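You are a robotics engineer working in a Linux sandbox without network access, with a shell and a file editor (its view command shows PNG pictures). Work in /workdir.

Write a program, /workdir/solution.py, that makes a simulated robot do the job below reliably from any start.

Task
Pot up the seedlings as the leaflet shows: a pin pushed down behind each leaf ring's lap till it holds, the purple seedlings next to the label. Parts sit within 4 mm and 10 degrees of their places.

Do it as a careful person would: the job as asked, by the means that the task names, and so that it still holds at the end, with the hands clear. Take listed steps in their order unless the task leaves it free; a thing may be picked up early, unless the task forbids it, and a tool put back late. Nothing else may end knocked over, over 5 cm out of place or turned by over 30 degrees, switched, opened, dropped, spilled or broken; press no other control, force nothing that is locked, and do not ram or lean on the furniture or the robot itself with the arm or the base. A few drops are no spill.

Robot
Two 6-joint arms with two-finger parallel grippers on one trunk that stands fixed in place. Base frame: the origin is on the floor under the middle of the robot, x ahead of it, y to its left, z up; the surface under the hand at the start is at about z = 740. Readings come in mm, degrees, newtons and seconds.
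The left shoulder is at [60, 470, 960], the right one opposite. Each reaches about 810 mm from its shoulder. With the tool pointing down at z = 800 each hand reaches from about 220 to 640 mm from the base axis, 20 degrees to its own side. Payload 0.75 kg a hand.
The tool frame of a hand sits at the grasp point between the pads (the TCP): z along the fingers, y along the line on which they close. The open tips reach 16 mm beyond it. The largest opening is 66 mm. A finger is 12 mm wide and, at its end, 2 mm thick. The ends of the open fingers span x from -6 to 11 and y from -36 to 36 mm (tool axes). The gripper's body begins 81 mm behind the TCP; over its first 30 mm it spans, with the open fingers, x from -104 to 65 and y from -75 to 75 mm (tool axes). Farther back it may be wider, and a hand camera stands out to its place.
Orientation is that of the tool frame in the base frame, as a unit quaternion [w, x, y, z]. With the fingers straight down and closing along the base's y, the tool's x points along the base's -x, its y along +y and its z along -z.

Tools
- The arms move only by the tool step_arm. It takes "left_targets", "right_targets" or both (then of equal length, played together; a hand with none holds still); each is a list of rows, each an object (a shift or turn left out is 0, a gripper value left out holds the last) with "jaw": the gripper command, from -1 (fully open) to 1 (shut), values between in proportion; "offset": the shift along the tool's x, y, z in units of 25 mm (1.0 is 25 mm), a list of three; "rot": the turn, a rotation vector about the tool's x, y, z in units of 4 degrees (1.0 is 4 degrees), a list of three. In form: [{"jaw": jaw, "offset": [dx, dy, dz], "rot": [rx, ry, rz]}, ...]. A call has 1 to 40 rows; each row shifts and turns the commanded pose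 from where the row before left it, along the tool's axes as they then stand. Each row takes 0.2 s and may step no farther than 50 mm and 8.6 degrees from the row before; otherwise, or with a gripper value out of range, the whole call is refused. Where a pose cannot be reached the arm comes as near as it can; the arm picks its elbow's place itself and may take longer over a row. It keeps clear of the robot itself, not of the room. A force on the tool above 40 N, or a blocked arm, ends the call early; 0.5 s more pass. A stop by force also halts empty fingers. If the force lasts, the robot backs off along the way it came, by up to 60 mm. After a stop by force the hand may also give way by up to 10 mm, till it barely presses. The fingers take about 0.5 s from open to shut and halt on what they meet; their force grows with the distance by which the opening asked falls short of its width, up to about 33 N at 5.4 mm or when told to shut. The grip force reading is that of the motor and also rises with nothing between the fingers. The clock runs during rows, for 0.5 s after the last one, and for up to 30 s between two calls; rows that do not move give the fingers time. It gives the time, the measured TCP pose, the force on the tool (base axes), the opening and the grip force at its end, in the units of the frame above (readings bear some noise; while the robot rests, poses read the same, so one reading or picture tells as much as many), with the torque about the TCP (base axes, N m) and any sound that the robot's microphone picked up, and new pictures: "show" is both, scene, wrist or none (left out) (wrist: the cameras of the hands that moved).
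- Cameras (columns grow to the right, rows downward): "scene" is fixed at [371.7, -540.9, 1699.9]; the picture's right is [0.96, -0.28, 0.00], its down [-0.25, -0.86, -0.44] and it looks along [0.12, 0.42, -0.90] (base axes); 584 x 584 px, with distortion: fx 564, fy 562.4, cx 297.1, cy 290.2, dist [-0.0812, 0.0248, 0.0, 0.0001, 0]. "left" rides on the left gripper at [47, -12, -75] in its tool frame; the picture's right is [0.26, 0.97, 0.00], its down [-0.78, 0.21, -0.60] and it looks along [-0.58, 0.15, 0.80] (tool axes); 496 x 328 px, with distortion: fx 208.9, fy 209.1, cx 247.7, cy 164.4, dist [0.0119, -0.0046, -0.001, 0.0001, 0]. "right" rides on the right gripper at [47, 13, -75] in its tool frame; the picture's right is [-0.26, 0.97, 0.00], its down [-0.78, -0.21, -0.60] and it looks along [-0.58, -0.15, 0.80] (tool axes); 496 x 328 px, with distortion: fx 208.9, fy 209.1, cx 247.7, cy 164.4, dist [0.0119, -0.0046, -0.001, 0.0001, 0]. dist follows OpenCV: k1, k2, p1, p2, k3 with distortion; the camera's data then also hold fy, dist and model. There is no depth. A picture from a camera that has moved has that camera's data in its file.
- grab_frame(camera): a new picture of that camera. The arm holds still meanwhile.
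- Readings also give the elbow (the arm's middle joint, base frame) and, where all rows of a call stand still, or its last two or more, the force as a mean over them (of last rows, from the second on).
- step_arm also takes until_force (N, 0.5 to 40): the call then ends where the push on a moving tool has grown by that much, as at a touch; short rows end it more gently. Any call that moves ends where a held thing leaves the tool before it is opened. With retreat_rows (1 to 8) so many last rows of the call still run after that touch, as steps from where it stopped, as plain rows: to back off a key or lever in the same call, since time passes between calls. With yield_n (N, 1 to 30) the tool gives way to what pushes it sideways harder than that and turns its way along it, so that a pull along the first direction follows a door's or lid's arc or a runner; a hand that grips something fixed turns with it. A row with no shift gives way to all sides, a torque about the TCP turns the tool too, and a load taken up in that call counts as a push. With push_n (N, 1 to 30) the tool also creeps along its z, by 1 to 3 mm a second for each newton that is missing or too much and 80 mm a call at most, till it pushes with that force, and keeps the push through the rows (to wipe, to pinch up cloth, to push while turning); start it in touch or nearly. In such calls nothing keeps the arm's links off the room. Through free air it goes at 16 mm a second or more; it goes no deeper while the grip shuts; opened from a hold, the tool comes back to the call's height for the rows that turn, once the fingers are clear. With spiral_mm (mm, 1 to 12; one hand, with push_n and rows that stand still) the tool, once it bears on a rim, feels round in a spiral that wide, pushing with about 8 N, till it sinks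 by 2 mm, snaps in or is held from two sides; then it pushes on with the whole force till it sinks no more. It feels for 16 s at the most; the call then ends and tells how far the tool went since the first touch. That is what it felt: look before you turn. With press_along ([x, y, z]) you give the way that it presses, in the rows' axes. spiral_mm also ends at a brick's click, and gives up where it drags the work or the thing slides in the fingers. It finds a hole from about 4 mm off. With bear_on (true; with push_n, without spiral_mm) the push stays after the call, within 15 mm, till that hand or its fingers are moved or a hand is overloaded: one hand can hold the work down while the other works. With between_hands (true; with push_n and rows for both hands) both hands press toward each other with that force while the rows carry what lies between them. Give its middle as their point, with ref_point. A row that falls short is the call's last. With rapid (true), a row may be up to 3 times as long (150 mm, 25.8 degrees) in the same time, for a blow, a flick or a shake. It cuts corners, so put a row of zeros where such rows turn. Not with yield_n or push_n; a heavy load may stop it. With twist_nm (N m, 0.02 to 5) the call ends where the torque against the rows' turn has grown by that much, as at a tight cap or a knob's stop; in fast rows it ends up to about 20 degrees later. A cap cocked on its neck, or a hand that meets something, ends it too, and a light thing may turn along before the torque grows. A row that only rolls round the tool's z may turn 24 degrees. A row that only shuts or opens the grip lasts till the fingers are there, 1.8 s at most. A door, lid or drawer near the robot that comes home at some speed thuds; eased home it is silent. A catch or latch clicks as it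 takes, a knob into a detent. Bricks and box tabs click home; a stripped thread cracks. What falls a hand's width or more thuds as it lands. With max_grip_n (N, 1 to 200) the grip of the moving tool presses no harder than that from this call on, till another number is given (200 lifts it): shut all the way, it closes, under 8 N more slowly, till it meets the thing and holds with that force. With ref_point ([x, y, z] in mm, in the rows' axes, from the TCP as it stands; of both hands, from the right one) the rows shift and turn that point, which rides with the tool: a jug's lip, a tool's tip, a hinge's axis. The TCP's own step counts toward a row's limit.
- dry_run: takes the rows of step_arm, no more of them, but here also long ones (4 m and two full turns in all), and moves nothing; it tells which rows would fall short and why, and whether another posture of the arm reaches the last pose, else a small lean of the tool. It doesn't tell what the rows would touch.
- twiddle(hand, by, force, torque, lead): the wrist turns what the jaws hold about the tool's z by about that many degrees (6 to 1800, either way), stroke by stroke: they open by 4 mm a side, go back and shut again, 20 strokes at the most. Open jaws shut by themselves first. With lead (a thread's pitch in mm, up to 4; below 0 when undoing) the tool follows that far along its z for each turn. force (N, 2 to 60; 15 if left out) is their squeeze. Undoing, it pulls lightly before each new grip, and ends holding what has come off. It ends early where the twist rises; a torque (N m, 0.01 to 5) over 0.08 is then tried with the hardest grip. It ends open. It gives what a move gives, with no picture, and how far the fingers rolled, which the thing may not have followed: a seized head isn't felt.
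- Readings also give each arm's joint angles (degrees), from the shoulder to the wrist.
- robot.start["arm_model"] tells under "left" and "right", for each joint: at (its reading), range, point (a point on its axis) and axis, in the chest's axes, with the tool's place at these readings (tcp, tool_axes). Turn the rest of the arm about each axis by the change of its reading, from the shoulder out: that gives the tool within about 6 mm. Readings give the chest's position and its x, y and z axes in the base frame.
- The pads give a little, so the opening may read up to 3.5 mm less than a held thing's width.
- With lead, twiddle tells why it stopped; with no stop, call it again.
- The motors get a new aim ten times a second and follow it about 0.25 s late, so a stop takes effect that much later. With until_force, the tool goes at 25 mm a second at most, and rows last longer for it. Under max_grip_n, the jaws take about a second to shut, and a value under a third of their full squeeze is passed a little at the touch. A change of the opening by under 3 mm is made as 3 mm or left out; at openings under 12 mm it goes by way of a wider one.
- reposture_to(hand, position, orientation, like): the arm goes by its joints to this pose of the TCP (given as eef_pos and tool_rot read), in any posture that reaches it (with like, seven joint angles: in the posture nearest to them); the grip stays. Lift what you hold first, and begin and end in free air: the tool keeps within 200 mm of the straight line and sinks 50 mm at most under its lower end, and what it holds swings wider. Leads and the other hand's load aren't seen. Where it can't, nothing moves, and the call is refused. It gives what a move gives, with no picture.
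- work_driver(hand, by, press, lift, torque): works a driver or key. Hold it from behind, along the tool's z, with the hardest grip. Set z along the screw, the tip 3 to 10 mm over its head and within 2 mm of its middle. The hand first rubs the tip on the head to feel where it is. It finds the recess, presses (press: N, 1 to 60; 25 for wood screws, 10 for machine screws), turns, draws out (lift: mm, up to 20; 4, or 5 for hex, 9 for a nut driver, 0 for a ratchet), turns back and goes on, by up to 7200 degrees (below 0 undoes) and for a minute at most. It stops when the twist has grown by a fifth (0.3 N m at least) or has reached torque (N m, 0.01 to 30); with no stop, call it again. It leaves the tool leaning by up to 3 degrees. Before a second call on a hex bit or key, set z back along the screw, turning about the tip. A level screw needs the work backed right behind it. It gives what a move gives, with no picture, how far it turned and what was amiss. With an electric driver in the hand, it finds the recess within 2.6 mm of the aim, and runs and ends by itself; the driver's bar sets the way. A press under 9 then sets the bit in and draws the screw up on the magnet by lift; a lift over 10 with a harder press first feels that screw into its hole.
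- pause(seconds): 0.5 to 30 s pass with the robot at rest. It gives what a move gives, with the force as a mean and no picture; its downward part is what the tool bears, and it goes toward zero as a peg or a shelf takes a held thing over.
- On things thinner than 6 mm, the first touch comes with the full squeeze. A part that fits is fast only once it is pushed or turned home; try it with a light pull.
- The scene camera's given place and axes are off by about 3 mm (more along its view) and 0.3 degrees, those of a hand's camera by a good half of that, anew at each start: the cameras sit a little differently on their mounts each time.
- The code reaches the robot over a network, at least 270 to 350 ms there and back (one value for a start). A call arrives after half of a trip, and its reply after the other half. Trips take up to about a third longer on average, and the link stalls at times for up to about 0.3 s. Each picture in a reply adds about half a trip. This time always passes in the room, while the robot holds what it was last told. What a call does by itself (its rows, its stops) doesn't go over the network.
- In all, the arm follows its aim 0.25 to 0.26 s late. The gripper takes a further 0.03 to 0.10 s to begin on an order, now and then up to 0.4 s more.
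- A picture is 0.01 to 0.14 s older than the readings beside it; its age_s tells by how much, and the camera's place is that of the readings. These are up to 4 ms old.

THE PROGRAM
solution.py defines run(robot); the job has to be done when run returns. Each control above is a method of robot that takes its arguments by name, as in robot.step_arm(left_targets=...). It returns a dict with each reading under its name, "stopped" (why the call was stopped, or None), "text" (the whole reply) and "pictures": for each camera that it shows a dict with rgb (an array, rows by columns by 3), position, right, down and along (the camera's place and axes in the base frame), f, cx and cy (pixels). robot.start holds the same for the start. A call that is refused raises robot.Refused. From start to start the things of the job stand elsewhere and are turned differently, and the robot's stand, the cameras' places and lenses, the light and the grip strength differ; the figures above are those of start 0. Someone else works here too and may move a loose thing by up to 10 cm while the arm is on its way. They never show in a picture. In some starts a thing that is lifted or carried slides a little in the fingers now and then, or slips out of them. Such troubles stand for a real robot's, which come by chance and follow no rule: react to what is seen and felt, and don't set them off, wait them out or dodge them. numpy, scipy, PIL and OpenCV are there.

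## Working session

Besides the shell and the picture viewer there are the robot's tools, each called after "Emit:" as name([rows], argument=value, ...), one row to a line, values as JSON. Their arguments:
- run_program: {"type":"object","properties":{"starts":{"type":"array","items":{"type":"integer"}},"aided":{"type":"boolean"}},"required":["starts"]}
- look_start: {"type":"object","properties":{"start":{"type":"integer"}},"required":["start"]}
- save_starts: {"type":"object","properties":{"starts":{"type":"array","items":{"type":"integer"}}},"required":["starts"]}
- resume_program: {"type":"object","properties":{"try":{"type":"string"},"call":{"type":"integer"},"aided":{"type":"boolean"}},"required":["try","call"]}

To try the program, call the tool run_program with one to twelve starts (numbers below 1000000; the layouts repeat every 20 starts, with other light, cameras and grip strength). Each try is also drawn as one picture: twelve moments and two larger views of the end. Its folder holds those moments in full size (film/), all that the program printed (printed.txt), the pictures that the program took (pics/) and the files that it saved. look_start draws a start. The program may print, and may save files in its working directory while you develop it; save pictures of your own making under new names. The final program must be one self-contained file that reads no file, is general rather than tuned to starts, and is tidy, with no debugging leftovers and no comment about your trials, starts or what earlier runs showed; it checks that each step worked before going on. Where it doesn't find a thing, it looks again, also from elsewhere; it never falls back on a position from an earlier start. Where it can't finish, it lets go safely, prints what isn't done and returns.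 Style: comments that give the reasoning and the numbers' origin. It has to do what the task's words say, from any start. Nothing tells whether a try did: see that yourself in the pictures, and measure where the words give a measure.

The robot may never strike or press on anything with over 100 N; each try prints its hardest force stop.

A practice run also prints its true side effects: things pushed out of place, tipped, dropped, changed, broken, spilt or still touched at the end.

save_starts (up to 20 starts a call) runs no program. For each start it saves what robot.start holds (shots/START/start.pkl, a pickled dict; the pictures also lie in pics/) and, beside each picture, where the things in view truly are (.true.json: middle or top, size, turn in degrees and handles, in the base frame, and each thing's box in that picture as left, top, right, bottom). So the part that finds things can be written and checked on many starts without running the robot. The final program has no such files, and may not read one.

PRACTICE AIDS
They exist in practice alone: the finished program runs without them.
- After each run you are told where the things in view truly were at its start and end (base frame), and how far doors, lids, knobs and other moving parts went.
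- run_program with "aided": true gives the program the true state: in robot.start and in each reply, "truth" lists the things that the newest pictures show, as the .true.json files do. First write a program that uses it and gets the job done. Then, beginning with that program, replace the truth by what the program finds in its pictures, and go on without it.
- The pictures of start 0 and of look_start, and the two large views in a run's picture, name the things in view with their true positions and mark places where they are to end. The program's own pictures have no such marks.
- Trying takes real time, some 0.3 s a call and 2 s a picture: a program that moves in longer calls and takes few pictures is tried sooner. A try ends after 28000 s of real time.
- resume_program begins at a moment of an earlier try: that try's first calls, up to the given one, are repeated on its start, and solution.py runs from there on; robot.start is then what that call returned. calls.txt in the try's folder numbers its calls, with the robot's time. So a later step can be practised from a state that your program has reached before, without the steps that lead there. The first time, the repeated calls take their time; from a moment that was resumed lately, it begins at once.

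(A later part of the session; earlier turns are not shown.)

```bash
cd /workdir && cat src/s8_job.py src/s9_steps.py
```

```text
# ---------------------------------------------------------------------------
# The job
# ---------------------------------------------------------------------------
CLEAR = 870.0  # from this height of the TCP the empty fingers clear leaves, label and card
WORK_YAW = -180.0  # the tray's label side toward the right arm, its front toward the left


def view_pose(arm, target, facing, lean, height):
    """A hand pose whose camera sees the target above the fingers, where nothing hides it."""
    axes = attitude(facing, lean)
    eye_height = height + (axes @ arm.mount)[2]
    eye = at(target - heading(facing) * (eye_height - target[2]) * np.tan(np.radians(lean + 16)), eye_height)
    return arm.within_reach(eye - axes @ arm.mount, axes), axes


def look_at(arm, target, twist=0.0, lean=5.0, height=900.0):
    """Take a picture of a place; `twist` turns the hand away from the arm's own direction."""
    target = np.asarray(target, float)
    clear = max(CLEAR, arm.held.CARRY if arm.held else 0)
    return arm.travel(*view_pose(arm, target, arm.facing(target) + twist, lean, height), clear, look=True)


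def holds(arm, places, lean):
    """The ways to hold a part with that lean, in the hand's frame, that leave the arm room at all its places."""
    part = places[0]
    for facing in part.FACINGS:
        held = part.put(part.IN_HAND, attitude(facing, lean).T)
        if all(arm.slack(*place.raised(up).hand_pose(held)) > 0 for place in places for up in (0, 50)):
            yield held


def plan_grip(arm, *places):
    """The most upright of those holds."""
    held = next((held for lean in range(0, places[0].MOST_LEAN + 1, 2) for held in holds(arm, places, lean)), None)
    if held is None:
        raise Trouble(f"the {places[0].NAME} is out of the {arm.side} arm's reach")
    return held


def ring_seat(socket):
    """Where a ring belongs in the tray's frame: its lap faces the front."""
    return Ring(SOCKETS[socket] + (SEAT + Ring.HEIGHT) * UP, np.eye(3))


def seedling_seat(socket):
    return Seedling(SOCKETS[socket] + (SEAT + Seedling.HEIGHT) * UP, np.eye(3), "purple" if socket < 3 else "green", True)


def park(arm):
    arm.travel(arm.shoulder + [250, 0, 10], DOWN, 930)


class Job:
    def __init__(self, robot):
        self.left, self.right = Arm(robot, "left"), Arm(robot, "right")
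        self.tray = self.goal = self.mat = None  # the tray's pose, where it is best worked on, and the mat
        self.seated = {}  # what sits in the tray, by kind and socket, in the tray's frame
        self.loose = []  # parts that were seen elsewhere
        self.board = BOARD  # height of the rings' and pins' board as the left arm reads it
        self.board_pose, self.holder = None, 0  # that board, and the holder whose pin is next
        self.inspected = False

    # -- getting one's bearings --

    def find_tray(self, arm, yaw=None):
        """Look for the tray from high up, from one place after another."""
        middle = np.array([470.0, 40.0, PLATE]) if self.tray is None else at(self.tray, PLATE)
        for dx, dy, twist in (0, 0, 0), (0, 0, 40), (-70, 70, -40), (-70, -70, 0), (60, 70, 20), (60, -70, -20):
            view = look_at(arm, middle + [dx, dy, 0], twist, 12, 970)
            fit = search_tray(view, yaw)
            if fit:
                return view, fit
        raise Trouble("the tray is not seen")

    def get_bearings(self, arm):
        """Calibrate an arm and its camera on the tray. Returns the pictures taken."""
        side = np.sign(arm.shoulder[1])
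        for _ in range(3):
            view, fit = self.find_tray(arm)
            tray = fit.values[:3]
            # Each joint's offset shows only if the views differ in that joint.
            views = [view] + [look_at(arm, at(tray, PLATE), side * twist, lean, height) for twist, lean, height in (
                (-55, 15, 900), (-20, 30, 880), (0, 0, 870), (35, 15, 870), (75, 25, 900), (60, 0, 930))]
            boards = [look_at(arm, at(tray + [-40, side * reach, 0], PLATE), twist, 0, 960)
                      for reach, twist in ((200, 0), (330, 0))]
            calibrate_mount(arm, views + boards)
            for _ in range(2):  # the second round starts from better guesses
                sightings = []
                for view in views:
                    view.correct()
                    fit = fit_tray(view, tray, rough=True) or search_tray(view)
                    if fit:
                        fit.values[2] = tray[2] + wrap(fit.values[2] - tray[2])
                        sightings.append((view, fit))
                        tray, misses = calibrate(arm, sightings)
            if len(sightings) >= 5 and np.sort(misses)[-2] < 6:
                self.tray = tray
                for view in views + boards:
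                    view.correct()
                return views + boards
        raise Trouble(f"the {arm.side} camera's pictures of the tray do not agree")

    def track_tray(self, view, *also):
        """Update the tray's pose from a picture, where parts may be in the way. Returns how far it has moved, or None."""
        view, parts = copy.copy(view), [*map(self.on_tray, (*self.seated.values(), *also)), *self.loose]
        for hides_rims in True, False:  # the rings hide the collars, but their rims serve as well
            unhidden, view.free = view.free, view.free.copy()
            for part in parts:
                if isinstance(part, Ring) != hides_rims:
                    part.hide(view)
        rims = [Curve(ring.point(Ring.RIM), view.light, "line", 5, unhidden)
                for ring in self.seated.values() if isinstance(ring, Ring)]
        fit = fit_tray(view, self.tray, marks=rims) or search_tray(view, self.tray[2])
        if not fit:
            return None
        before, self.tray = self.tray, fit.values[:3]
        return float(np.linalg.norm(corners(self.tray) - corners(before), axis=1).max())

    def on_tray(self, body):
        """A body that is given in the tray's frame, in the base frame."""
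        return body.carried(Body(at(self.tray, 0), about_z(self.tray[2])))

    def in_tray(self, body):
        return body.within(Body(at(self.tray, 0), about_z(self.tray[2])))

    def over_tray(self, points, margin=0):
        return (np.abs(self.in_tray(Body(points, np.eye(3))).place)[..., :2] < TRAY_HALF + margin).all(-1)

    def see_tray(self, arm):
        """Go and look at the whole tray. Returns how far it has moved."""
        moved = self.track_tray(look_at(arm, at(self.tray, PLATE), 0, 10, 930))
        if moved is None:
            self.tray, moved = self.find_tray(arm, self.tray[2])[1].values[:3], np.inf
        return moved

    # -- step 1: the tray --

    def work_place(self):
        """Where on the mat the left hand reaches all collars, and the right one the slot, most upright."""
        middles, outline = self.mat.places(90), corners((0, 0, WORK_YAW))
        edge = np.concatenate([np.linspace(a, b, 8) for a, b in zip(outline, np.roll(outline, 1, 0))])
        # Beside its near corner on the right, a seedling must have room to be passed from hand to hand.
        passing = placed([90, TRAY_HALF[1] + 24, 0], (0, 0, WORK_YAW))
        middles = middles[(self.mat.room(middles[:, None] + edge).min(1) > 10) & (self.mat.room(middles + passing) > 36)]
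        if not len(middles):
            raise Trouble("there is no room for the tray on the mat")
        sockets = middles[:, None] + placed(SOCKETS, (0, 0, WORK_YAW))
        left = self.left.lean_for(sockets, self.left.facing(middles.mean(0))).max(1)
        right = self.right.lean_for(middles + placed(SLOT, (0, 0, WORK_YAW)), WORK_YAW + 270)
        # Pins want an upright hand more than the label does.
        effort = np.maximum(left, (right - 12) / 2) + 0.01 * middles[:, 0]
        return np.r_[middles[effort.argmin(), :2], WORK_YAW]

    def handles(self):
        """The places between two empty collars, and the hand's facings there, in the tray's frame."""
        return [((SOCKETS[a] + SOCKETS[b]) / 2, bearing(SOCKETS[a] - SOCKETS[b]) + side)
                for a, b in ((1, 4), (4, 5), (1, 2), (3, 4), (0, 1), (2, 5)) for side in (90, -90)
                if ("ring", a) not in self.seated and ("ring", b) not in self.seated]

    def tray_within(self, leeway):
        """Whether the tray is near enough to its work place, or can't be dragged any more."""
        return self.goal is not None and (not self.handles() or max(
            apart(self.goal, self.tray) / 16, abs(wrap(self.goal[2] - self.tray[2])) / 7) < leeway)

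    def drag_tray(self, goals):
        """Slide the tray through some poses, a finger hooked into each of two neighbouring collars.

        A single round collar would twist in the fingers.
        """
        arm = self.left

        def hand_path(between, facing, lean, rows_each):
            poses = [self.tray]
            for goal in goals:
                change = np.r_[(goal - poses[-1])[:2], wrap(goal[2] - poses[-1][2])]
                rows = rows_each * max(np.linalg.norm(change[:2]) / 10, abs(change[2]) / 3)
                poses += list(poses[-1] + np.outer(eased(rows), change))
            turned = [attitude(pose[2] + facing, lean) for pose in poses]
            return [(at(placed(between, pose), PLATE + 3) - axes @ TIP, axes) for pose, axes in zip(poses, turned)]

        plan = next(((*handle, lean) for lean in range(0, 40, 4) for handle in self.handles()
                     if all(arm.slack(*pose) > 1 for pose in hand_path(*handle, lean, 0.1))), None)
        if plan is None:
            raise Trouble("the tray is out of reach")
        place, axes = hand_path(*plan, 0)[0]
        moved = self.track_tray(arm.travel(place + 55 * UP, axes, CLEAR, look=True))
        if moved is None or moved > 15:
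            return
        path = hand_path(*plan, 1)
        arm.move(*path[0], step=8)
        try:
            arm.jaws(0, 20, 8)
            if abs(arm.width - 31) < 4:  # the collars' bores are 30 mm apart
                arm.follow([arm.joints_for(*pose) for pose in path[1:]], free=False)
                self.tray = goals[-1]
        finally:
            arm.jaws(OPEN)

    def seat_tray(self, _):
        """Bring the tray within reach. It is turned where the mat has most room."""
        if self.mat:
            self.see_tray(self.left)
        else:
            views = self.get_bearings(self.right)
            park(self.right)
            self.mat = Mat(self.get_bearings(self.left) + views, self.tray)
        goal = self.goal = self.work_place()
        roomy = self.mat.places(min(self.mat.room_map.max() - 3, np.hypot(*TRAY_HALF) + 18))
        middle = roomy[np.linalg.norm(roomy[:, :2] - goal[:2], axis=1).argmin(), :2]
        for _ in range(8):
            if self.tray_within(1):
                return
            twist = abs(wrap(goal[2] - self.tray[2]))
            self.drag_tray([goal] if twist < 15 else [np.r_[middle, self.tray[2]], np.r_[middle, goal[2]]])
            self.see_tray(self.left)
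        raise Trouble("the tray does not follow the hand")

    # -- finding, taking and carrying parts --

    def note(self, parts):
        """Remember parts that a picture shows outside their seats."""
        for part in parts:
            if all(apart(part.place, self.on_tray(other).place) > 25 for other in self.seated.values() if other.is_like(part)):
                self.forget(part.place)
                self.loose.append(part)

    def forget(self, place):
        self.loose = [part for part in self.loose if apart(part.place, place) > 20]

    def search(self, view, wanted, centre, half):
        """Note the parts of one kind round a place, on the boards or on the mat."""
        found = wanted.search(view, centre, half)
        self.note(part.put(at(part.place, TABLE + part.HEIGHT), part.axes) if self.mat.room(part.place[None])[0] > 0
                  and not self.over_tray(part.place) else part for part in found)

    def find(self, arm, wanted):
        """A loose part like the wanted one. The table is looked over from its board or from where one was lost."""
        side = np.sign(arm.shoulder[1])
        board = self.mat.middle + [-30, 310 * side, 0]  # a board lies on each side of the mat
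        first = board if arm.lost_at is None else arm.lost_at
        # Outward the hand stays over the board: its camera sees the table's end from there, and a wall may follow.
        spots = [first] + [board + [x, y * side, 0] for x in (-100, 40) for y in range(40, -400, -100)]
        for spot in sorted(spots, key=lambda spot: min(apart(spot, board), apart(spot, first))):
            parts = [part for part in self.loose if part.is_like(wanted)]
            if parts and spot is not arm.lost_at:
                return min(parts, key=lambda part: apart(part.place, first))
            spot = at(spot, BOARD + wanted.HEIGHT)
            if apart(spot, arm.shoulder) < 720:
                self.search(look_at(arm, spot, 0, 5, 935), wanted, spot, 170)
        raise Trouble(f"no {wanted.NAME} is seen")

    def see_board(self, arm):
        """Find the pins' board. The hand faces the mat, so that the row of pins runs across the picture."""
        for dx, dy in sorted(itertools.product((0, -70, 70), (0, -50, 50, 100)), key=np.linalg.norm):
            spot = self.mat.middle + [dx - 30, dy + 215, 0]
            fit = search_board(look_at(arm, spot, -85 - arm.facing(spot), 10, 960), spot)
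            if fit:
                return fit.values
        raise Trouble("the pins' board is not seen")

    def take_pin(self, arm, goal):
        """Pins are too thin to be told from afar, so the hand goes from holder to holder."""
        for _ in HOLDERS:
            if self.board_pose is None:
                self.board_pose = self.see_board(arm)
            holder = placed(HOLDERS[self.holder % len(HOLDERS)], self.board_pose)
            try:
                return self.take(arm, Pin(at(holder, self.board + Pin.HEIGHT), np.eye(3)), goal)
            except Trouble:
                self.board_pose, self.holder = None, self.holder + 1  # perhaps the board has been moved
        raise Trouble("no pin is found")

    def take(self, arm, part, *goals):
        """Grip a part so that the arm can take it to the goals."""
        arm.opening, arm.lost_at = part.OPENING, part.place
        for _ in range(5):
            part = part.upright(arm.facing(part.place) - 185 - part.yaw if isinstance(part, Pin) else 0)
            held = plan_grip(arm, part, *goals)
            view = arm.travel(*part.raised(part.LOOK).hand_pose(held), CLEAR, look=True)
            seen = part.locate(view)
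            if not seen:
                self.forget(arm.lost_at)
                if not isinstance(part, Pin):
                    self.search(view, part, part.place, 130)
                raise Trouble(f"the {part.NAME} is no longer where it was")
            shift, twist, _ = seen.off(part)
            part = seen.upright(0 if seen.sure else 60)  # a lap that isn't seen may be behind a finger
< truncated lines 288-294 >
...rt.place, axes, 1.2)
        arm.jaws(*part.GRIP, rows=7)
        if arm.width < SHUT:
            self.let_go(arm, part)
            raise Trouble(f"the fingers have missed the {part.NAME}")
        arm.held, arm.source, arm.grip = part.within(arm.tool), part, arm.tool
        self.forget(arm.lost_at)

    def carry(self, arm, goal, height):
        """Take the held part to a pose, and see how it now lies in the hand. Returns the picture."""
        if arm.slack(*goal.hand_pose(arm.held)) < -5:
            self.put_back(arm)
            raise Trouble(f"the {goal.NAME} can't be taken to its place as it is held")
        view = arm.travel(*goal.hand_pose(arm.held), height, look=True)
        for shift in 0 * UP, 25 * UP, 12 * arm.axes[:, 1]:  # against another background it may show better
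            view = arm.move(arm.place + shift, look=True) if shift.any() else view
            part = arm.width > SHUT and arm.held.carried(view.tool).locate(view, gripped=True)
            if part:
                arm.held, arm.lost_at = part.within(view.tool), part.place
                break
        else:
            # The opening tells whether a part is still there, but for a ring, which is not gripped tight.
            if arm.width < SHUT or isinstance(goal, Ring):
                arm.held = None
                raise Trouble(f"the {goal.NAME} is no longer in the hand")
            if not isinstance(goal, Seedling):  # its ring forgives a few millimetres
                raise Trouble(f"the {goal.NAME} is not seen clearly in the hand")
        arm.held.carried(view.tool).hide(view)
        return view

    def hover(self, arm, seat):
        """Carry the held part close above its seat, until both it and the tray are seen to stay put. Returns the picture."""
        (high, low), height = arm.held.HOVERS, arm.held.CARRY
        above, from_afar = high, np.inf
        for _ in range(8):
            view = self.carry(arm, self.on_tray(seat).raised(above), height)
            moved = self.track_tray(view)
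            if moved is None and from_afar > 3:  # too little of it shows from here
                from_afar, moved = self.see_tray(arm), np.inf
            if above == low and (moved or 0) < 3 and not arm.astray:
                return view
            above, height = (high, arm.held.CARRY) if (moved or 0) > 10 or arm.astray else (low, 0)
        raise Trouble("the tray does not stay put")

    def lower(self, arm, goal, entry, end, within=0.7):
        """Line the held part's foot up over its goal at one height, and lower it to another."""
        foot, axes = arm.held.foot, goal.hand_pose(arm.held)[1]
        arm.bring(foot, at(goal.foot, entry), axes, within, step=4.0)
        arm.move(arm.place - (arm.point(foot)[2] - end) * UP, step=3.0, free=False)

    def let_go(self, arm, part):
        """Open the hand and lift it clear. Returns the picture from above."""
        arm.held = arm.lost_at = None
        if isinstance(part, Ring):  # freed all at once, the squashed leaf would jump aside
            arm.jaws(2 * Ring.RADIUS + 0.5, Ring.GRIP[1], rows=3)
        arm.jaws(part.OPENING, rows=3)
        view = arm.move(arm.place + (part.LOOK + 5) * UP, look=True)
        arm.opening = OPEN
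        return view

    def put_back(self, arm):
        """Set the held part down where it came from."""
        part = arm.source
        if arm.slack(*part.hand_pose(arm.held)) < -5:  # it has swung too far in the fingers to be set upright there
            part = part.put(part.place, arm.grip.axes @ arm.held.axes)
        arm.travel(*part.raised(30).hand_pose(arm.held), part.CARRY)
        self.lower(arm, part, part.foot[2] + 26, part.foot[2] + 1)
        self.let_go(arm, part)
        self.note([part])

    def check(self, arm, seat, socket, view=None, leeway=1.0):
        """Record a part that is seen to sit within the task's 4 mm and 10 degrees, less what the fit may err."""
        part = None
        self.seated.pop((seat.NAME, socket), None)
        for twist in 0, -30, 30:
            if twist or not view:
                view = look_at(arm, self.on_tray(seat).place, twist, 5, seat.place[2] + 90)
                self.track_tray(view, seat)
            goal = self.on_tray(seat)
            part = goal.locate(view) or part
            shift, twist, tilt = part.off(goal) if part else (np.inf, 0, 0)
            if max(shift / 4, twist / 7, tilt / 6) < leeway and part.sure:
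                self.seated[seat.NAME, socket] = self.in_tray(part)
                return
        arm.lost_at = goal.place
        if not part:  # it may lie across its seat, so no other part can go there
            raise Stuck(f"the {seat.NAME} is not seen in its place")
        self.note([part])
        raise Trouble(f"the {seat.NAME} sits {shift:.1f} mm and {max(twist, tilt):.0f} degrees off")

    # -- steps 2 to 6. Each may be begun anew, also with its part in the hand. --

    def seat_ring(self, socket):
        arm, seat = self.left, ring_seat(socket)
        if not arm.held:
            self.take(arm, self.find(arm, seat), self.on_tray(seat))
            if self.mat.room(arm.source.place[None])[0] == 0:
                # The arm's readings are a little off that far from the tray, and a pin's height can't be seen.
                self.board += (arm.source.foot[2] - self.board) / 2
        ring = arm.held.carried(arm.tool)
        if ring.off(self.on_tray(seat))[0] < 4:  # it stands in its collar, and only has to be turned
            arm.move(*ring.upright(wrap(self.tray[2] - ring.yaw)).hand_pose(arm.held), step=3.0, free=False)
        else:
            self.hover(arm, seat)
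            goal, foot = self.on_tray(seat), arm.held.foot
            arm.bring(foot, at(goal.place, COLLAR + 3), goal.hand_pose(arm.held)[1], step=4.0)
            # Squashed, it may rub on the collar and tip in the light grip; let go, it is round again and drops in.
            arm.trim(foot, at(goal.place, COLLAR - 4), 1.2)
        self.check(arm, seat, socket, self.let_go(arm, seat))

    def see_ring(self, view, ring, tilt=1.0):
        """The ring under the pin, or None. The pin hides the lap, so the ring's turn is taken as it was."""
        view.arm.held.carried(view.tool).hide(view)
        seen = ring.fit(view, (3, 3, 2, tilt, tilt), lap_known=True)
        return seen and seen.put(seen.place, about_z(ring.yaw - seen.yaw) @ seen.axes)

    def seat_pin(self, socket):
        arm, (high, low) = self.left, Pin.HOVERS
        seat = Pin(Ring.POCKET + (Pin.HEIGHT - Pin.DEPTH) * UP, np.eye(3))  # in the ring's frame
        ring = self.on_tray(self.seated["ring", socket])
        fresh = not arm.held
        if fresh:
            self.take_pin(arm, seat.carried(ring))
        # First the pin is held beside the lap, where neither hides the other.
        view = self.carry(arm, seat.moved([0, -7, high, 0, 0, 0]).carried(ring).upright(), Pin.CARRY)
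        if fresh:  # now it is known where its point stood, in case it has to be put back
            arm.source = arm.held.carried(arm.grip)
        ring = ring.fit(view, (3, 3, 2, 1, 1), lap_known=True)
        if not ring or not ring.sure:
            self.see_tray(arm)
            self.check(arm, ring_seat(socket), socket)
            raise Trouble("the ring's lap is not seen")
        pin, tip = seat.carried(ring).upright(), arm.held.foot
        ring = self.see_ring(arm.move(*pin.raised(low).hand_pose(arm.held), step=8, look=True), ring) or ring
        # Pushed onto the leaf's edge, the pin would throw the ring over. So it is first eased in and looked at.
        # Once it is in, it may tilt the ring a little, but must not be drawn back: the ring would come along.
        arm.ease(tip, ring.point(Ring.POCKET), 4)
        seen = self.see_ring(arm.look(), ring, 4.0)
        point = seen and seen.local(arm.point(tip))
        if not seen or point[2] > -2 or abs(np.hypot(*point[:2]) + Ring.POCKET[1]) > 3.5:
            raise Trouble("the pin has missed the gap behind the lap")
        # The loose ring turns with the pin, which is therefore pushed down where the lap ought to be.
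        # The push ends about 1 mm farther out than it is aimed, which is 2.5 degrees of the ring.
        home = ring.upright(self.tray[2] + 2.5 - ring.yaw).point(Ring.POCKET) - (Pin.DEPTH + 4.5) * UP
        arm.press(tip, home, 26)
        if not arm.snapped:
            raise Trouble("the pin does not snap in")
        arm.trim(tip, home, 0.8, np.inf, 2)
        self.seated["pin", socket], self.holder = seat.carried(ring_seat(socket)), self.holder + 1
        self.check(arm, ring_seat(socket), socket, self.let_go(arm, seat))

    def relay_place(self, seedling, seat):
        """A free place on the mat where the right hand can leave a seedling for the left one, both most upright."""
        spots = self.mat.places(21)  # the plug's foot needs 14 mm, the open hand 70 from whatever is tall
        spots = spots[~self.over_tray(spots, 23)]
        others = [part.place for part in self.loose if apart(part.place, seedling.place) > 20]
        for other in *placed(np.r_[SOCKETS, [SLOT]], self.tray), *others:
            spots = spots[np.linalg.norm((spots - other)[:, :2], axis=1) > 75]
        far = np.maximum(*(np.linalg.norm((spots - arm.shoulder)[:, :2], axis=1) for arm in (self.left, self.right)))
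        for lean, yaw in itertools.product(range(0, 31, 4), range(0, 360, 20) if len(spots) else ()):
            place = seedling.put(at(spots[far.argmin()], TABLE + seedling.HEIGHT), about_z(self.tray[2] + yaw))
            if any(holds(self.left, (place, self.on_tray(seat)), lean)) and any(holds(self.right, (place, seedling), lean)):
                return place
        raise Trouble("there is no room on the mat to pass the seedling on")

    def relay(self, seat):
        """The seedlings are out of the left arm's reach, and the rings out of the right one's."""
        arm = self.right
        park(self.left)
        seedling = arm.source if arm.held else self.find(arm, seat)
        place = self.relay_place(seedling.upright(), seat)
        if not arm.held:
            self.take(arm, seedling, place)
        self.carry(arm, place.raised(30), Seedling.CARRY)
        self.lower(arm, place, TABLE + 6, TABLE, 2.0)
        seedling = place.locate(self.let_go(arm, place))
        park(arm)
        if not seedling:
            arm.lost_at = place.place
            raise Trouble("the seedling is not seen where it was set down")
        self.note([seedling])
        return seedling

    def seat_seedling(self, socket):
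        arm, seat = self.left, seedling_seat(socket)
        if not arm.held:
            near = [part for part in self.loose if part.is_like(seat) and apart(part.place, arm.shoulder) < 615]
            self.take(arm, near[0] if near else self.relay(seat), self.on_tray(seat))
        self.hover(arm, seat)
        # Opening inside the ring, a finger would hook it. So the fingers stay 3 mm above it, and the plug drops the rest.
        goal, foot, rim = self.on_tray(seat), arm.held.foot, SEAT + Ring.HEIGHT
        end = rim + 3 + max((foot - TIP_CORNERS) @ goal.hand_pose(arm.held)[1][2])
        self.lower(arm, goal, rim + 3, end)
        arm.trim(foot, at(goal.place, end), 0.8, 1.5, 4)
        for _ in range(5):
            if arm.point(foot)[2] < end - 1.5:  # the last step has overshot
                arm.nudge(at(goal.place, end) - arm.point(foot), foot)
        self.check(arm, seat, socket, self.let_go(arm, seat))

    def seat_label(self, socket):
        arm = self.right
        seat = self.in_tray(self.on_tray(Label(SLOT + 62 * UP, np.eye(3))).seen_from(arm.shoulder))
        if not arm.held:
            park(self.left)
            self.see_tray(arm)
            self.take(arm, self.find(arm, seat).seen_from(arm.shoulder), self.on_tray(seat))
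        # The slot's funnel forgives 2 mm, so the slot itself is measured, in one picture with the label's point.
        view = self.hover(arm, seat)
        closer = fit_slot(view, self.tray)
        self.tray = self.tray if closer is None else closer
        goal, tip = self.on_tray(seat), arm.held.foot
        arm.move(*goal.raised(SLOT[2] + 6 - goal.foot[2]).hand_pose(arm.held), step=4.0)
        # It goes in without force, and from 4 N on it would slide out of the fingers.
        arm.ease(tip, at(goal.foot, SLOT[2]), 7)
        if arm.point(tip)[2] > SLOT[2] - 4:
            raise Trouble("the label has met the slot's edge")
        arm.press(tip, goal.foot, 2)
        self.check(arm, seat, socket, self.let_go(arm, seat))

    def inspect(self, _):
        """A last look at the seedlings, which the hand may have brushed when it came with the next part."""
        park(self.right)
        self.see_tray(self.left)
        for socket in range(6):
            self.check(self.left, seedling_seat(socket), socket, leeway=1.4)
        self.inspected = True

    def undone(self):
        """What is still to do, in the leaflet's order."""
        parts = [(name, socket) for name, count in (("ring", 6), ("pin", 6), ("seedling", 6), ("label", 1))
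                 for socket in range(count) if (name, socket) not in self.seated]
        return [("tray", 0)] * (not self.tray_within(2)) + parts + [("last look", 0)] * (not self.inspected)

    def work(self):
        """Do the first step that isn't done, until none is left or one has failed six times."""
        steps = {"tray": self.seat_tray, "ring": self.seat_ring, "pin": self.seat_pin, "seedling": self.seat_seedling,
                 "label": self.seat_label, "last look": self.inspect}
        failures = collections.Counter()
        while self.undone():
            name, socket = self.undone()[0]
            try:
                for arm in self.left, self.right:
                    if arm.held and arm.held.NAME != name:
                        self.put_back(arm)
                steps[name](socket)
            except Trouble as trouble:
                print(f"{name} {socket + 1}: {trouble}")
                failures[name, socket] += 1
                if failures[name, socket] > 5 or isinstance(trouble, Stuck):
                    raise

    def leave(self, arm):
        """Set down what the hand still holds, and take the hand away."""
        if arm.held:
            self.put_back(arm)
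        park(arm)


def run(robot):
    job = Job(robot)
    try:
        for arm in job.left, job.right:
            arm.reposture(arm.shoulder + [250, 0, 10], DOWN)
        job.work()
    except (Trouble, robot.Refused) as trouble:
        print(f"Giving up: {trouble}")
    for arm in job.left, job.right:
        try:
            job.leave(arm)
        except (Trouble, robot.Refused) as trouble:
            print(f"The {arm.side} hand is not clear: {trouble}")
    undone = ", ".join(f"{name} {socket + 1}" for name, socket in job.undone())
    print(f"Not done: {undone}" if undone else "All six seedlings are potted up, and the label is in.")
```

Emit:
run_program(starts=[51,52,40,43,46,49,53,56], aided=true)

```text
start 51: the program ran to its end; ended at 1456 s after 548 calls; force stops 0; side effects: none; picture: runs/046_start51/film.png
truly, at the start (base frame, mm): black potting tray middle [437.0, -2.0, 757.0], turned -97.0 degrees; rolled leaf ring middle [326.0, 367.0, 765.0], turned -75.0 degrees; green plug seedling middle [336.0, -233.0, 789.0], turned -80.0 degrees; rolled leaf ring middle [326.0, 291.0, 765.0], turned -130.0 degrees; green plug seedling middle [464.0, -291.0, 789.0], turned -80.0 degrees; rolled leaf ring middle [410.0, 365.0, 765.0], turned -30.0 degrees; green plug seedling middle [365.0, -391.0, 789.0], turned -80.0 degrees; rolled leaf ring middle [409.0, 289.0, 765.0], turned -85.0 degrees; purple plug seedling middle [449.0, -213.0, 789.0], turned -80.0 degrees; rolled leaf ring middle [492.0, 368.0, 765.0], turned -110.0 degrees; purple plug seedling middle [351.0, -312.0, 789.0], turned -80.0 degrees; rolled leaf ring middle [492.0, 288.0, 765.0], turned -55.0 degrees; purple plug seedling middle [478.0, -370.0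, 789.0], turned -80.0 degrees; yellow row label middle [549.0, -255.0, 789.0], turned -80.0 degrees; parts board middle [434.0, -297.0, 754.0], turned -80.0 degrees; seed cloth middle [626.0, -501.0, 764.0], its own corners [[527.0, -481.0, 754.0], [601.0, -509.0, 741.0], [719.0, -518.0, 741.0], [619.0, -460.0, 778.0]], 14% lying open
truly, at the end (base frame, mm): black potting tray middle [376.0, 69.0, 757.0], turned -179.0 degrees; rolled leaf ring middle [444.0, 118.0, 771.0], turned 179.0 degrees; green plug seedling middle [445.0, 116.0, 795.0], turned -179.0 degrees; rolled leaf ring middle [374.0, 117.0, 771.0], turned -179.0 degrees; green plug seedling middle [305.0, 114.0, 795.0], turned -179.0 degrees; rolled leaf ring middle [376.0, 48.0, 771.0], turned -180.0 degrees; green plug seedling middle [374.0, 114.0, 795.0], turned -178.0 degrees; rolled leaf ring middle [306.0, 46.0, 771.0], turned -178.0 degrees; purple plug seedling middle [446.0, 46.0, 795.0], turned -179.0 degrees; rolled leaf ring middle [305.0, 116.0, 771.0], turned 180.0 degrees; purple plug seedling middle [305.0, 45.0, 795.0], turned -179.0 degrees; rolled leaf ring middle [446.0, 47.0, 771.0], turned -178.0 degrees; purple plug seedling middle [376.0, 45.0, 795.0], turned -179.0 degrees; yellow row label middle [377.0, -5.0, 795.0], turned 1.0 degrees; palm rib pin middle [376.0, 66.0, 786.0], turned -138.0 degrees; palm rib pin middle [444.0, 136.0, 786.0], turned -142.0 degrees
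All six seedlings are potted up, and the label is in.

start 52: the program ran to its end; ended at 1434 s after 533 calls; force stops 0; side effects: none; picture: runs/046_start52/film.png
truly, at the start (base frame, mm): black potting tray middle [480.0, 97.0, 757.0], turned -74.0 degrees; rolled leaf ring middle [366.0, 470.0, 765.0], turned -74.0 degrees; green plug seedling middle [386.0, -106.0, 789.0], turned 162.0 degrees; rolled leaf ring middle [368.0, 394.0, 765.0], turned -129.0 degrees; green plug seedling middle [507.0, -204.0, 789.0], turned -94.0 degrees; rolled leaf ring middle [451.0, 469.0, 765.0], turned -29.0 degrees; green plug seedling middle [386.0, -275.0, 789.0], turned -94.0 degrees; rolled leaf ring middle [450.0, 393.0, 765.0], turned -84.0 degrees; purple plug seedling middle [513.0, -124.0, 789.0], turned -94.0 degrees; rolled leaf ring middle [532.0, 473.0, 765.0], turned -109.0 degrees; purple plug seedling middle [392.0, -196.0, 789.0], turned -94.0 degrees; rolled leaf ring middle [533.0, 392.0, 765.0], turned -54.0 degrees; purple plug seedling middle [501.0, -284.0, 789.0], turned -94.0 degrees; yellow row label middle [599.0, -191.0, 789.0], turned -94.0 degrees; parts board middle [477.0, -202.0, 754.0], turned -94.0 degrees; parts board middle [487.0, 401.0, 786.0], turned -89.0 degrees
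truly, at the end (base frame, mm): black potting tray middle [422.0, 101.0, 757.0], turned 180.0 degrees; rolled leaf ring middle [492.0, 148.0, 771.0], turned 180.0 degrees; green plug seedling middle [493.0, 146.0, 795.0], turned -179.0 degrees; rolled leaf ring middle [423.0, 148.0, 771.0], turned 179.0 degrees; green plug seedling middle [353.0, 146.0, 795.0], turned -180.0 degrees; rolled leaf ring middle [421.0, 78.0, 771.0], turned 179.0 degrees; green plug seedling middle [423.0, 145.0, 795.0], turned -179.0 degrees; rolled leaf ring middle [351.0, 79.0, 771.0], turned -180.0 degrees; purple plug seedling middle [422.0, 76.0, 795.0], turned -180.0 degrees; rolled leaf ring middle [352.0, 148.0, 771.0], turned 178.0 degrees; purple plug seedling middle [491.0, 76.0, 795.0], turned 180.0 degrees; rolled leaf ring middle [491.0, 77.0, 771.0], turned -180.0 degrees; purple plug seedling middle [352.0, 77.0, 795.0], turned -179.0 degrees; yellow row label middle [421.0, 26.0, 795.0], turned -1.0 degrees; palm rib pin middle [421.0, 96.0, 787.0], turned -151.0 degrees; palm rib pin middle [491.0, 96.0, 787.0], turned -152.0 degrees
All six seedlings are potted up, and the label is in.

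start 40: the program ran to its end; ended at 1468 s after 550 calls; force stops 0; side effects: none; picture: runs/046_start40/film.png
truly, at the start (base frame, mm): black potting tray middle [503.0, -23.0, 757.0], turned -97.0 degrees; rolled leaf ring middle [374.0, 390.0, 765.0], turned -78.0 degrees; green plug seedling middle [385.0, -238.0, 789.0], turned -86.0 degrees; rolled leaf ring middle [370.0, 314.0, 765.0], turned -133.0 degrees; green plug seedling middle [505.0, -309.0, 789.0], turned -86.0 degrees; rolled leaf ring middle [458.0, 384.0, 765.0], turned -33.0 degrees; green plug seedling middle [397.0, -397.0, 789.0], turned -86.0 degrees; rolled leaf ring middle [452.0, 308.0, 765.0], turned -88.0 degrees; purple plug seedling middle [499.0, -229.0, 789.0], turned -86.0 degrees; rolled leaf ring middle [539.0, 382.0, 765.0], turned -113.0 degrees; purple plug seedling middle [391.0, -318.0, 789.0], turned -86.0 degrees; rolled leaf ring middle [535.0, 302.0, 765.0], turned -58.0 degrees; purple plug seedling middle [516.0, -405.0, 789.0], turned 121.0 degrees; yellow row label middle [594.0, -282.0, 789.0], turned -86.0 degrees; parts board middle [475.0, -311.0, 754.0], turned -86.0 degrees; parts board middle [490.0, 314.0, 786.0], turned -93.0 degrees
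truly, at the end (base frame, mm): black potting tray middle [429.0, 83.0, 757.0], turned -178.0 degrees; rolled leaf ring middle [498.0, 133.0, 771.0], turned 176.0 degrees; green plug seedling middle [428.0, 127.0, 795.0], turned -178.0 degrees; rolled leaf ring middle [427.0, 129.0, 771.0], turned -174.0 degrees; green plug seedling middle [358.0, 125.0, 795.0], turned -178.0 degrees; rolled leaf ring middle [430.0, 60.0, 771.0], turned 177.0 degrees; green plug seedling middle [497.0, 130.0, 795.0], turned -177.0 degrees; rolled leaf ring middle [360.0, 59.0, 771.0], turned -178.0 degrees; purple plug seedling middle [429.0, 59.0, 795.0], turned -178.0 degrees; rolled leaf ring middle [357.0, 129.0, 771.0], turned -178.0 degrees; purple plug seedling middle [498.0, 62.0, 795.0], turned -178.0 degrees; rolled leaf ring middle [499.0, 63.0, 771.0], turned -177.0 degrees; purple plug seedling middle [360.0, 58.0, 795.0], turned -179.0 degrees; yellow row label middle [431.0, 8.0, 795.0], turned 1.0 degrees; palm rib pin middle [431.0, 78.0, 786.0], turned -139.0 degrees; palm rib pin middle [499.0, 150.0, 786.0], turned -162.0 degrees
ring 5: the ring is no longer in the hand
All six seedlings are potted up, and the label is in.

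start 43: the program ran to its end; ended at 1467 s after 549 calls; force stops 0; side effects: none; picture: runs/046_start43/film.png
truly, at the start (base frame, mm): black potting tray middle [438.0, 24.0, 757.0], turned -89.0 degrees; rolled leaf ring middle [322.0, 385.0, 765.0], turned -80.0 degrees; green plug seedling middle [345.0, -215.0, 789.0], turned -90.0 degrees; rolled leaf ring middle [316.0, 309.0, 765.0], turned -135.0 degrees; green plug seedling middle [460.0, -295.0, 789.0], turned -90.0 degrees; rolled leaf ring middle [406.0, 376.0, 765.0], turned -35.0 degrees; green plug seedling middle [345.0, -375.0, 789.0], turned -90.0 degrees; rolled leaf ring middle [398.0, 300.0, 765.0], turned -90.0 degrees; purple plug seedling middle [460.0, -215.0, 789.0], turned -90.0 degrees; rolled leaf ring middle [487.0, 372.0, 765.0], turned -115.0 degrees; purple plug seedling middle [351.0, -280.0, 789.0], turned 151.0 degrees; rolled leaf ring middle [481.0, 291.0, 765.0], turned -60.0 degrees; purple plug seedling middle [460.0, -375.0, 789.0], turned -90.0 degrees; yellow row label middle [551.0, -275.0, 789.0], turned -90.0 degrees; parts board middle [430.0, -295.0, 754.0], turned -90.0 degrees; seed cloth middle [626.0, -501.0, 764.0], its own corners [[527.0, -481.0, 754.0], [601.0, -509.0, 741.0], [719.0, -518.0, 741.0], [619.0, -460.0, 778.0]], 14% lying open
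truly, at the end (base frame, mm): black potting tray middle [378.0, 60.0, 757.0], turned 180.0 degrees; rolled leaf ring middle [449.0, 107.0, 771.0], turned -179.0 degrees; green plug seedling middle [379.0, 104.0, 795.0], turned -179.0 degrees; rolled leaf ring middle [378.0, 108.0, 771.0], turned -179.0 degrees; green plug seedling middle [309.0, 104.0, 795.0], turned -179.0 degrees; rolled leaf ring middle [379.0, 36.0, 771.0], turned 180.0 degrees; green plug seedling middle [449.0, 104.0, 795.0], turned -179.0 degrees; rolled leaf ring middle [308.0, 37.0, 771.0], turned -178.0 degrees; purple plug seedling middle [449.0, 34.0, 795.0], turned 180.0 degrees; rolled leaf ring middle [309.0, 106.0, 771.0], turned 179.0 degrees; purple plug seedling middle [309.0, 34.0, 795.0], turned -180.0 degrees; rolled leaf ring middle [449.0, 36.0, 771.0], turned -179.0 degrees; purple plug seedling middle [378.0, 33.0, 795.0], turned -179.0 degrees; yellow row label middle [379.0, -17.0, 795.0], turned 0.0 degrees; palm rib pin middle [379.0, 54.0, 786.0], turned -179.0 degrees; palm rib pin middle [448.0, 54.0, 786.0], turned -143.0 degrees
ring 5: the ring is no longer where it was
All six seedlings are potted up, and the label is in.

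start 46: the program ran to its end; ended at 1491 s after 575 calls; force stops 0; side effects: none; picture: runs/046_start46/film.png
truly, at the start (base frame, mm): black potting tray middle [520.0, 96.0, 757.0], turned -80.0 degrees; rolled leaf ring middle [431.0, 454.0, 765.0], turned -76.0 degrees; green plug seedling middle [449.0, -136.0, 789.0], turned -88.0 degrees; rolled leaf ring middle [431.0, 379.0, 765.0], turned -131.0 degrees; green plug seedling middle [567.0, -212.0, 789.0], turned -88.0 degrees; rolled leaf ring middle [516.0, 452.0, 765.0], turned -31.0 degrees; green plug seedling middle [435.0, -279.0, 789.0], turned -177.0 degrees; rolled leaf ring middle [514.0, 376.0, 765.0], turned -86.0 degrees; purple plug seedling middle [564.0, -132.0, 789.0], turned -88.0 degrees; rolled leaf ring middle [598.0, 454.0, 765.0], turned -111.0 degrees; purple plug seedling middle [452.0, -216.0, 789.0], turned -88.0 degrees; rolled leaf ring middle [597.0, 374.0, 765.0], turned -56.0 degrees; purple plug seedling middle [570.0, -292.0, 789.0], turned -88.0 degrees; yellow row label middle [657.0, -188.0, 789.0], turned -88.0 degrees; parts board middle [537.0, -213.0, 754.0], turned -88.0 degrees
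truly, at the end (base frame, mm): black potting tray middle [478.0, 121.0, 757.0], turned -176.0 degrees; rolled leaf ring middle [550.0, 104.0, 771.0], turned -174.0 degrees; green plug seedling middle [476.0, 166.0, 795.0], turned -175.0 degrees; rolled leaf ring middle [546.0, 175.0, 771.0], turned -175.0 degrees; green plug seedling middle [406.0, 162.0, 795.0], turned -175.0 degrees; rolled leaf ring middle [479.0, 99.0, 771.0], turned -176.0 degrees; green plug seedling middle [546.0, 171.0, 795.0], turned -177.0 degrees; rolled leaf ring middle [411.0, 95.0, 771.0], turned -178.0 degrees; purple plug seedling middle [552.0, 102.0, 795.0], turned -177.0 degrees; rolled leaf ring middle [475.0, 169.0, 771.0], turned -176.0 degrees; purple plug seedling middle [411.0, 93.0, 795.0], turned -177.0 degrees; rolled leaf ring middle [405.0, 164.0, 771.0], turned -177.0 degrees; purple plug seedling middle [480.0, 97.0, 795.0], turned -176.0 degrees; yellow row label middle [449.0, -24.0, 741.0], turned 12.0 degrees; palm rib pin middle [410.0, 113.0, 786.0], turned -149.0 degrees; palm rib pin middle [478.0, 117.0, 786.0], turned -149.0 degrees
pin 6: the pin has missed the gap behind the lap
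label 1: the label is not seen in its place
Giving up: the label is not seen in its place
Not done: label 1, last look 1

start 49: the program ran to its end; ended at 1413 s after 525 calls; force stops 0; side effects: none; picture: runs/046_start49/film.png
truly, at the start (base frame, mm): black potting tray middle [477.0, 103.0, 757.0], turned -100.0 degrees; rolled leaf ring middle [320.0, 481.0, 765.0], turned -74.0 degrees; green plug seedling middle [345.0, -115.0, 789.0], turned -90.0 degrees; rolled leaf ring middle [322.0, 405.0, 765.0], turned -129.0 degrees; green plug seedling middle [460.0, -195.0, 789.0], turned -90.0 degrees; rolled leaf ring middle [404.0, 481.0, 765.0], turned -29.0 degrees; green plug seedling middle [345.0, -275.0, 789.0], turned -90.0 degrees; rolled leaf ring middle [405.0, 405.0, 765.0], turned -84.0 degrees; purple plug seedling middle [460.0, -115.0, 789.0], turned -90.0 degrees; rolled leaf ring middle [486.0, 486.0, 765.0], turned -109.0 degrees; purple plug seedling middle [345.0, -195.0, 789.0], turned -90.0 degrees; rolled leaf ring middle [488.0, 406.0, 765.0], turned -54.0 degrees; purple plug seedling middle [460.0, -275.0, 789.0], turned -90.0 degrees; yellow row label middle [551.0, -175.0, 789.0], turned -90.0 degrees; palm rib pin middle [327.0, 326.0, 768.0], turned -179.0 degrees; palm rib pin middle [371.0, 327.0, 768.0], turned -179.0 degrees
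truly, at the end (base frame, mm): black potting tray middle [389.0, 87.0, 757.0], turned -178.0 degrees; rolled leaf ring middle [458.0, 136.0, 771.0], turned -177.0 degrees; green plug seedling middle [388.0, 132.0, 795.0], turned -178.0 degrees; rolled leaf ring middle [388.0, 135.0, 771.0], turned -176.0 degrees; green plug seedling middle [319.0, 130.0, 795.0], turned -178.0 degrees; rolled leaf ring middle [389.0, 65.0, 771.0], turned -175.0 degrees; green plug seedling middle [458.0, 134.0, 795.0], turned -176.0 degrees; rolled leaf ring middle [320.0, 63.0, 771.0], turned -178.0 degrees; purple plug seedling middle [460.0, 65.0, 795.0], turned 178.0 degrees; rolled leaf ring middle [318.0, 132.0, 771.0], turned -176.0 degrees; purple plug seedling middle [320.0, 60.0, 795.0], turned -179.0 degrees; rolled leaf ring middle [459.0, 68.0, 771.0], turned 174.0 degrees; purple plug seedling middle [391.0, 62.0, 795.0], turned -178.0 degrees; yellow row label middle [391.0, 14.0, 795.0], turned 2.0 degrees; palm rib pin middle [387.0, 82.0, 786.0], turned -154.0 degrees; palm rib pin middle [462.0, 86.0, 786.0], turned -93.0 degrees
All six seedlings are potted up, and the label is in.

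start 53: the program ran to its end; ended at 1544 s after 582 calls; force stops 0; side effects: none; picture: runs/046_start53/film.png
truly, at the start (base frame, mm): black potting tray middle [473.0, -17.0, 757.0], turned -76.0 degrees; rolled leaf ring middle [385.0, 361.0, 765.0], turned -78.0 degrees; green plug seedling middle [388.0, -249.0, 789.0], turned 59.0 degrees; rolled leaf ring middle [381.0, 285.0, 765.0], turned -133.0 degrees; green plug seedling middle [501.0, -313.0, 789.0], turned -89.0 degrees; rolled leaf ring middle [469.0, 355.0, 765.0], turned -33.0 degrees; green plug seedling middle [387.0, -395.0, 789.0], turned -89.0 degrees; rolled leaf ring middle [464.0, 279.0, 765.0], turned -88.0 degrees; purple plug seedling middle [499.0, -233.0, 789.0], turned -89.0 degrees; rolled leaf ring middle [551.0, 354.0, 765.0], turned -113.0 degrees; purple plug seedling middle [386.0, -315.0, 789.0], turned -89.0 degrees; rolled leaf ring middle [547.0, 273.0, 765.0], turned -58.0 degrees; purple plug seedling middle [502.0, -393.0, 789.0], turned -89.0 degrees; yellow row label middle [591.0, -292.0, 789.0], turned -89.0 degrees; palm rib pin middle [380.0, 206.0, 768.0], turned 177.0 degrees; parts board middle [471.0, -314.0, 754.0], turned -89.0 degrees
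truly, at the end (base frame, mm): black potting tray middle [432.0, 59.0, 757.0], turned -177.0 degrees; rolled leaf ring middle [500.0, 108.0, 771.0], turned -180.0 degrees; green plug seedling middle [501.0, 105.0, 795.0], turned -176.0 degrees; rolled leaf ring middle [430.0, 105.0, 771.0], turned -175.0 degrees; green plug seedling middle [360.0, 101.0, 795.0], turned -177.0 degrees; rolled leaf ring middle [434.0, 36.0, 771.0], turned -174.0 degrees; green plug seedling middle [431.0, 102.0, 795.0], turned -176.0 degrees; rolled leaf ring middle [363.0, 34.0, 771.0], turned 179.0 degrees; purple plug seedling middle [434.0, 33.0, 795.0], turned -176.0 degrees; rolled leaf ring middle [360.0, 104.0, 771.0], turned -174.0 degrees; purple plug seedling middle [504.0, 35.0, 795.0], turned -174.0 degrees; rolled leaf ring middle [503.0, 38.0, 771.0], turned -176.0 degrees; purple plug seedling middle [363.0, 32.0, 795.0], turned -177.0 degrees; yellow row label middle [435.0, -16.0, 795.0], turned 2.0 degrees; palm rib pin middle [432.0, 53.0, 786.0], turned -139.0 degrees; palm rib pin middle [500.0, 126.0, 787.0], turned -153.0 degrees
pin 6: the pin has missed the gap behind the lap
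All six seedlings are potted up, and the label is in.

start 56: the program ran to its end; ended at 1501 s after 550 calls; force stops 0; side effects: none; picture: runs/046_start56/film.png
truly, at the start (base frame, mm): black potting tray middle [536.0, 40.0, 757.0], turned -103.0 degrees; rolled leaf ring middle [423.0, 410.0, 765.0], turned -77.0 degrees; green plug seedling middle [423.0, -177.0, 789.0], turned -137.0 degrees; rolled leaf ring middle [420.0, 334.0, 765.0], turned -132.0 degrees; green plug seedling middle [553.0, -241.0, 789.0], turned -86.0 degrees; rolled leaf ring middle [507.0, 405.0, 765.0], turned -32.0 degrees; green plug seedling middle [444.0, -328.0, 789.0], turned -86.0 degrees; rolled leaf ring middle [503.0, 329.0, 765.0], turned -87.0 degrees; purple plug seedling middle [548.0, -161.0, 789.0], turned -86.0 degrees; rolled leaf ring middle [589.0, 405.0, 765.0], turned -112.0 degrees; purple plug seedling middle [439.0, -248.0, 789.0], turned -86.0 degrees; rolled leaf ring middle [586.0, 325.0, 765.0], turned -57.0 degrees; purple plug seedling middle [559.0, -321.0, 789.0], turned -86.0 degrees; yellow row label middle [643.0, -215.0, 789.0], turned -86.0 degrees; parts board middle [523.0, -243.0, 754.0], turned -86.0 degrees; parts board middle [540.0, 336.0, 786.0], turned -92.0 degrees
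truly, at the end (base frame, mm): black potting tray middle [478.0, 105.0, 757.0], turned -179.0 degrees; rolled leaf ring middle [548.0, 154.0, 771.0], turned -180.0 degrees; green plug seedling middle [548.0, 152.0, 795.0], turned -178.0 degrees; rolled leaf ring middle [478.0, 154.0, 771.0], turned -179.0 degrees; green plug seedling middle [408.0, 151.0, 795.0], turned -175.0 degrees; rolled leaf ring middle [479.0, 83.0, 771.0], turned -178.0 degrees; green plug seedling middle [478.0, 151.0, 795.0], turned -179.0 degrees; rolled leaf ring middle [409.0, 83.0, 771.0], turned 177.0 degrees; purple plug seedling middle [478.0, 79.0, 795.0], turned -179.0 degrees; rolled leaf ring middle [408.0, 153.0, 771.0], turned -178.0 degrees; purple plug seedling middle [547.0, 82.0, 795.0], turned 178.0 degrees; rolled leaf ring middle [548.0, 84.0, 771.0], turned 178.0 degrees; purple plug seedling middle [409.0, 80.0, 795.0], turned -180.0 degrees; yellow row label middle [478.0, 30.0, 795.0], turned -1.0 degrees; palm rib pin middle [548.0, 102.0, 786.0], turned -159.0 degrees; palm rib pin middle [548.0, 172.0, 786.0], turned -155.0 degrees
ring 6: the ring sits 6.7 mm and 13 degrees off
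All six seedlings are potted up, and the label is in.
```

```bash
cd /workdir && ls runs/046_start46 && cat dev/seg.sh && tail -60 runs/046_start46/dbg.txt | cut -c1-220
```

```text
calls.txt
dbg.txt
film
film.png
log.pkl
moves.txt
pics
pin.state
printed.txt
ring.state
seedling.state
solution.py
tray.state
#!/bin/sh
# dev/seg.sh run from-regex nlines [width] [exclude]
cd /workdir; grep -Ev "${5:-^  view}" runs/$1/dbg.txt | sed 's/array//g;s/np.float64//g;s/np\.//g' | awk "/$2/{f=1} f" | cut -c1-${4:-150} | head -$3
  view 140 _follow/take/seat_seedling t=1338
 trim [-0.09 -0.73  1.4 ] -> [-0.09 -0.73  1.4 ] 0.0s
take ('seedling', 'at', (array([366.9,  -6.5, 781.4]), -179.2, 0.0), 'true', ([370.0, -4.0, 781.0], -178.0, 1), 'lean 0', 'w', 25.8)
  view 141 _follow/carry/hover t=1352
carry (array([3.6, 0.4, 6.9]), array([-0.4,  0.7, -0.4]), 'sh 0.61', 'w', 25.8)
track_tray (0.8, array([ 478.3,  119.2, -177.6]))
  view 142 _follow/carry/hover t=1354
carry (array([3.6, 0.3, 6.8]), array([-0.2, -0.4, -0.3]), 'sh 0.69', 'w', 25.8)
track_tray (0.4, array([ 478.2,  118.9, -177.6]))
 trim [-0.42 -0.4   0.2 ] -> [-0.42 -0.4   0.2 ] 0.0s
 trim [ 0.93 -0.62  0.17] -> [ 0.03  0.01 -0.01] 1.6s
  view 143 _follow/let_go/seat_seedling t=1366
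check ('seedling', 5, (array([-70.6, -44.5, 796.1]), -1.2, 0.3), 'true', ([546.0, 171.0, 795.0], -177.0, 0), 'tray', [([478.0, 121.0, 757.0], -176.0)])
CHECKPOINT seedling t=1366.4
## label 0 t=1366
  view 144 _follow/look_at/see_tray/seat_label t=1380
track_tray (15.5, array([ 473.3,  128.3, -175.6]))
  view 145 _follow/look_at/find t=1384
find ('label', None, (array([ 649.9, -182.5,  829.6]), 93.0, 0.3), 1)
  view 146 _follow/take/seat_label t=1389
 trim [ 0.15  1.09 -0.8 ] -> [ 0.15  1.09 -0.8 ] 0.0s
take ('label', 'at', (array([ 652.4, -181.9,  830.3]), -88.1, 0.0), 'true', ([657.0, -189.0, 789.0], -88.0, 2), 'lean 44', 'w', 54.6)
  view 147 _follow/carry/hover t=1404
carry (array([ 6.6,  0.6, -0.3]), array([ 1. , -0.2,  0.6]), 'sh 0.84', 'w', 54.6)
track_tray (None, array([ 473.3,  128.3, -175.6]))
  view 148 _follow/look_at/see_tray/hover t=1409
track_tray (1.0, array([ 473.2,  127.4, -175.7]))
  view 149 _follow/carry/hover t=1414
carry (array([ 6.8,  0.7, -0.9]), array([-0.3, -0.2,  0.8]), 'sh 0.84', 'w', 54.6)
track_tray (None, array([ 473.2,  127.4, -175.7]))
  view 150 _follow/carry/hover t=1417
carry (array([ 7. ,  0.8, -0.8]), array([-0.7,  0.6,  0.4]), 'sh 0.78', 'w', 54.6)
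track_tray (2.6, array([ 473.6,  126.6, -176.4]))
 trim [  0.03   1.41 -10.43] -> [  1.12   0.67 -14.43] 5.0s
  bear z 778.5 load 1.2 [ 0.7 -0.3 10.2] lag 0.4 F 2.3 w 54.6
 trim [ -0.69   0.32 -10.21] -> [ -0.38   0.37 -10.31] 1.6s
  bear z 772.7 load 1.2 [-0.5 -0.5  4.4] lag 0.0 F 3.9 w 54.6
 trim [ 0.47  0.47 -4.39] -> [ 0.47  0.47 -4.39] 0.0s
  bear z 772.8 load 1.2 [-0.3  1.1  4.5] lag 0.8 F 5.3 w 54.6
 trim [ 0.33 -1.07 -4.47] -> [ 0.44 -0.22 -4.86] 4.8s
  bear z 772.2 load 1.9 [-0.3  1.9  3.9] lag 1.7 F 6.2 w 54.6
 trim [ 0.26 -1.88 -3.94] -> [ 0.   -0.53 -4.84] 3.2s
  bear z 771.7 load 1.9 [-0.4  3.5  3.4] lag -0.4 F 7.4 w 54.6
 trim [ 0.45 -3.45 -3.37] -> [-0.63 -1.47 -3.65] 5.0s
  bear z 770.8 load 1.9 [-0.9  2.1  2.5] lag 1.4 F 6.3 w 54.6
 trim [ 0.89 -2.11 -2.5 ] -> [ 0.68 -2.55 -2.2 ] 5.0s
  bear z 769.6 load 1.9 [-0.2  2.   1.3] lag 1.9 F 8.3 w 54.8
 trim [ 0.16 -2.03 -1.28] -> [-0.43 -0.78  0.32] 5.1s
  bear z 766.6 load 1.9 [-0.1  0.9 -1.7] lag 1.1 F 7.9 w 54.9
ease [ 0.2  1.1 -7.4]
  bear z 765.9 load 1.5 [-0.3 -0.3 10.9] lag 1.5 F 7.3 w 54.6
  bear z 764.0 load 3.3 [0.6 0.5 9. ] lag 2.7 F 9.1 w 54.8
press (False, array([ 0.8,  0.7, 10. ]))
  view 151 _follow/let_go/seat_label t=1467
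  view 152 _follow/look_at/check t=1475
track_tray (4.0, array([ 472.3,  127.5, -175.4]))
  view 153 _follow/look_at/check t=1481
track_tray (1.4, array([ 473.4,  127.2, -175.6]))
check TROUBLE the label is not seen in its place
FAILED label 0 the label is not seen in its place
```

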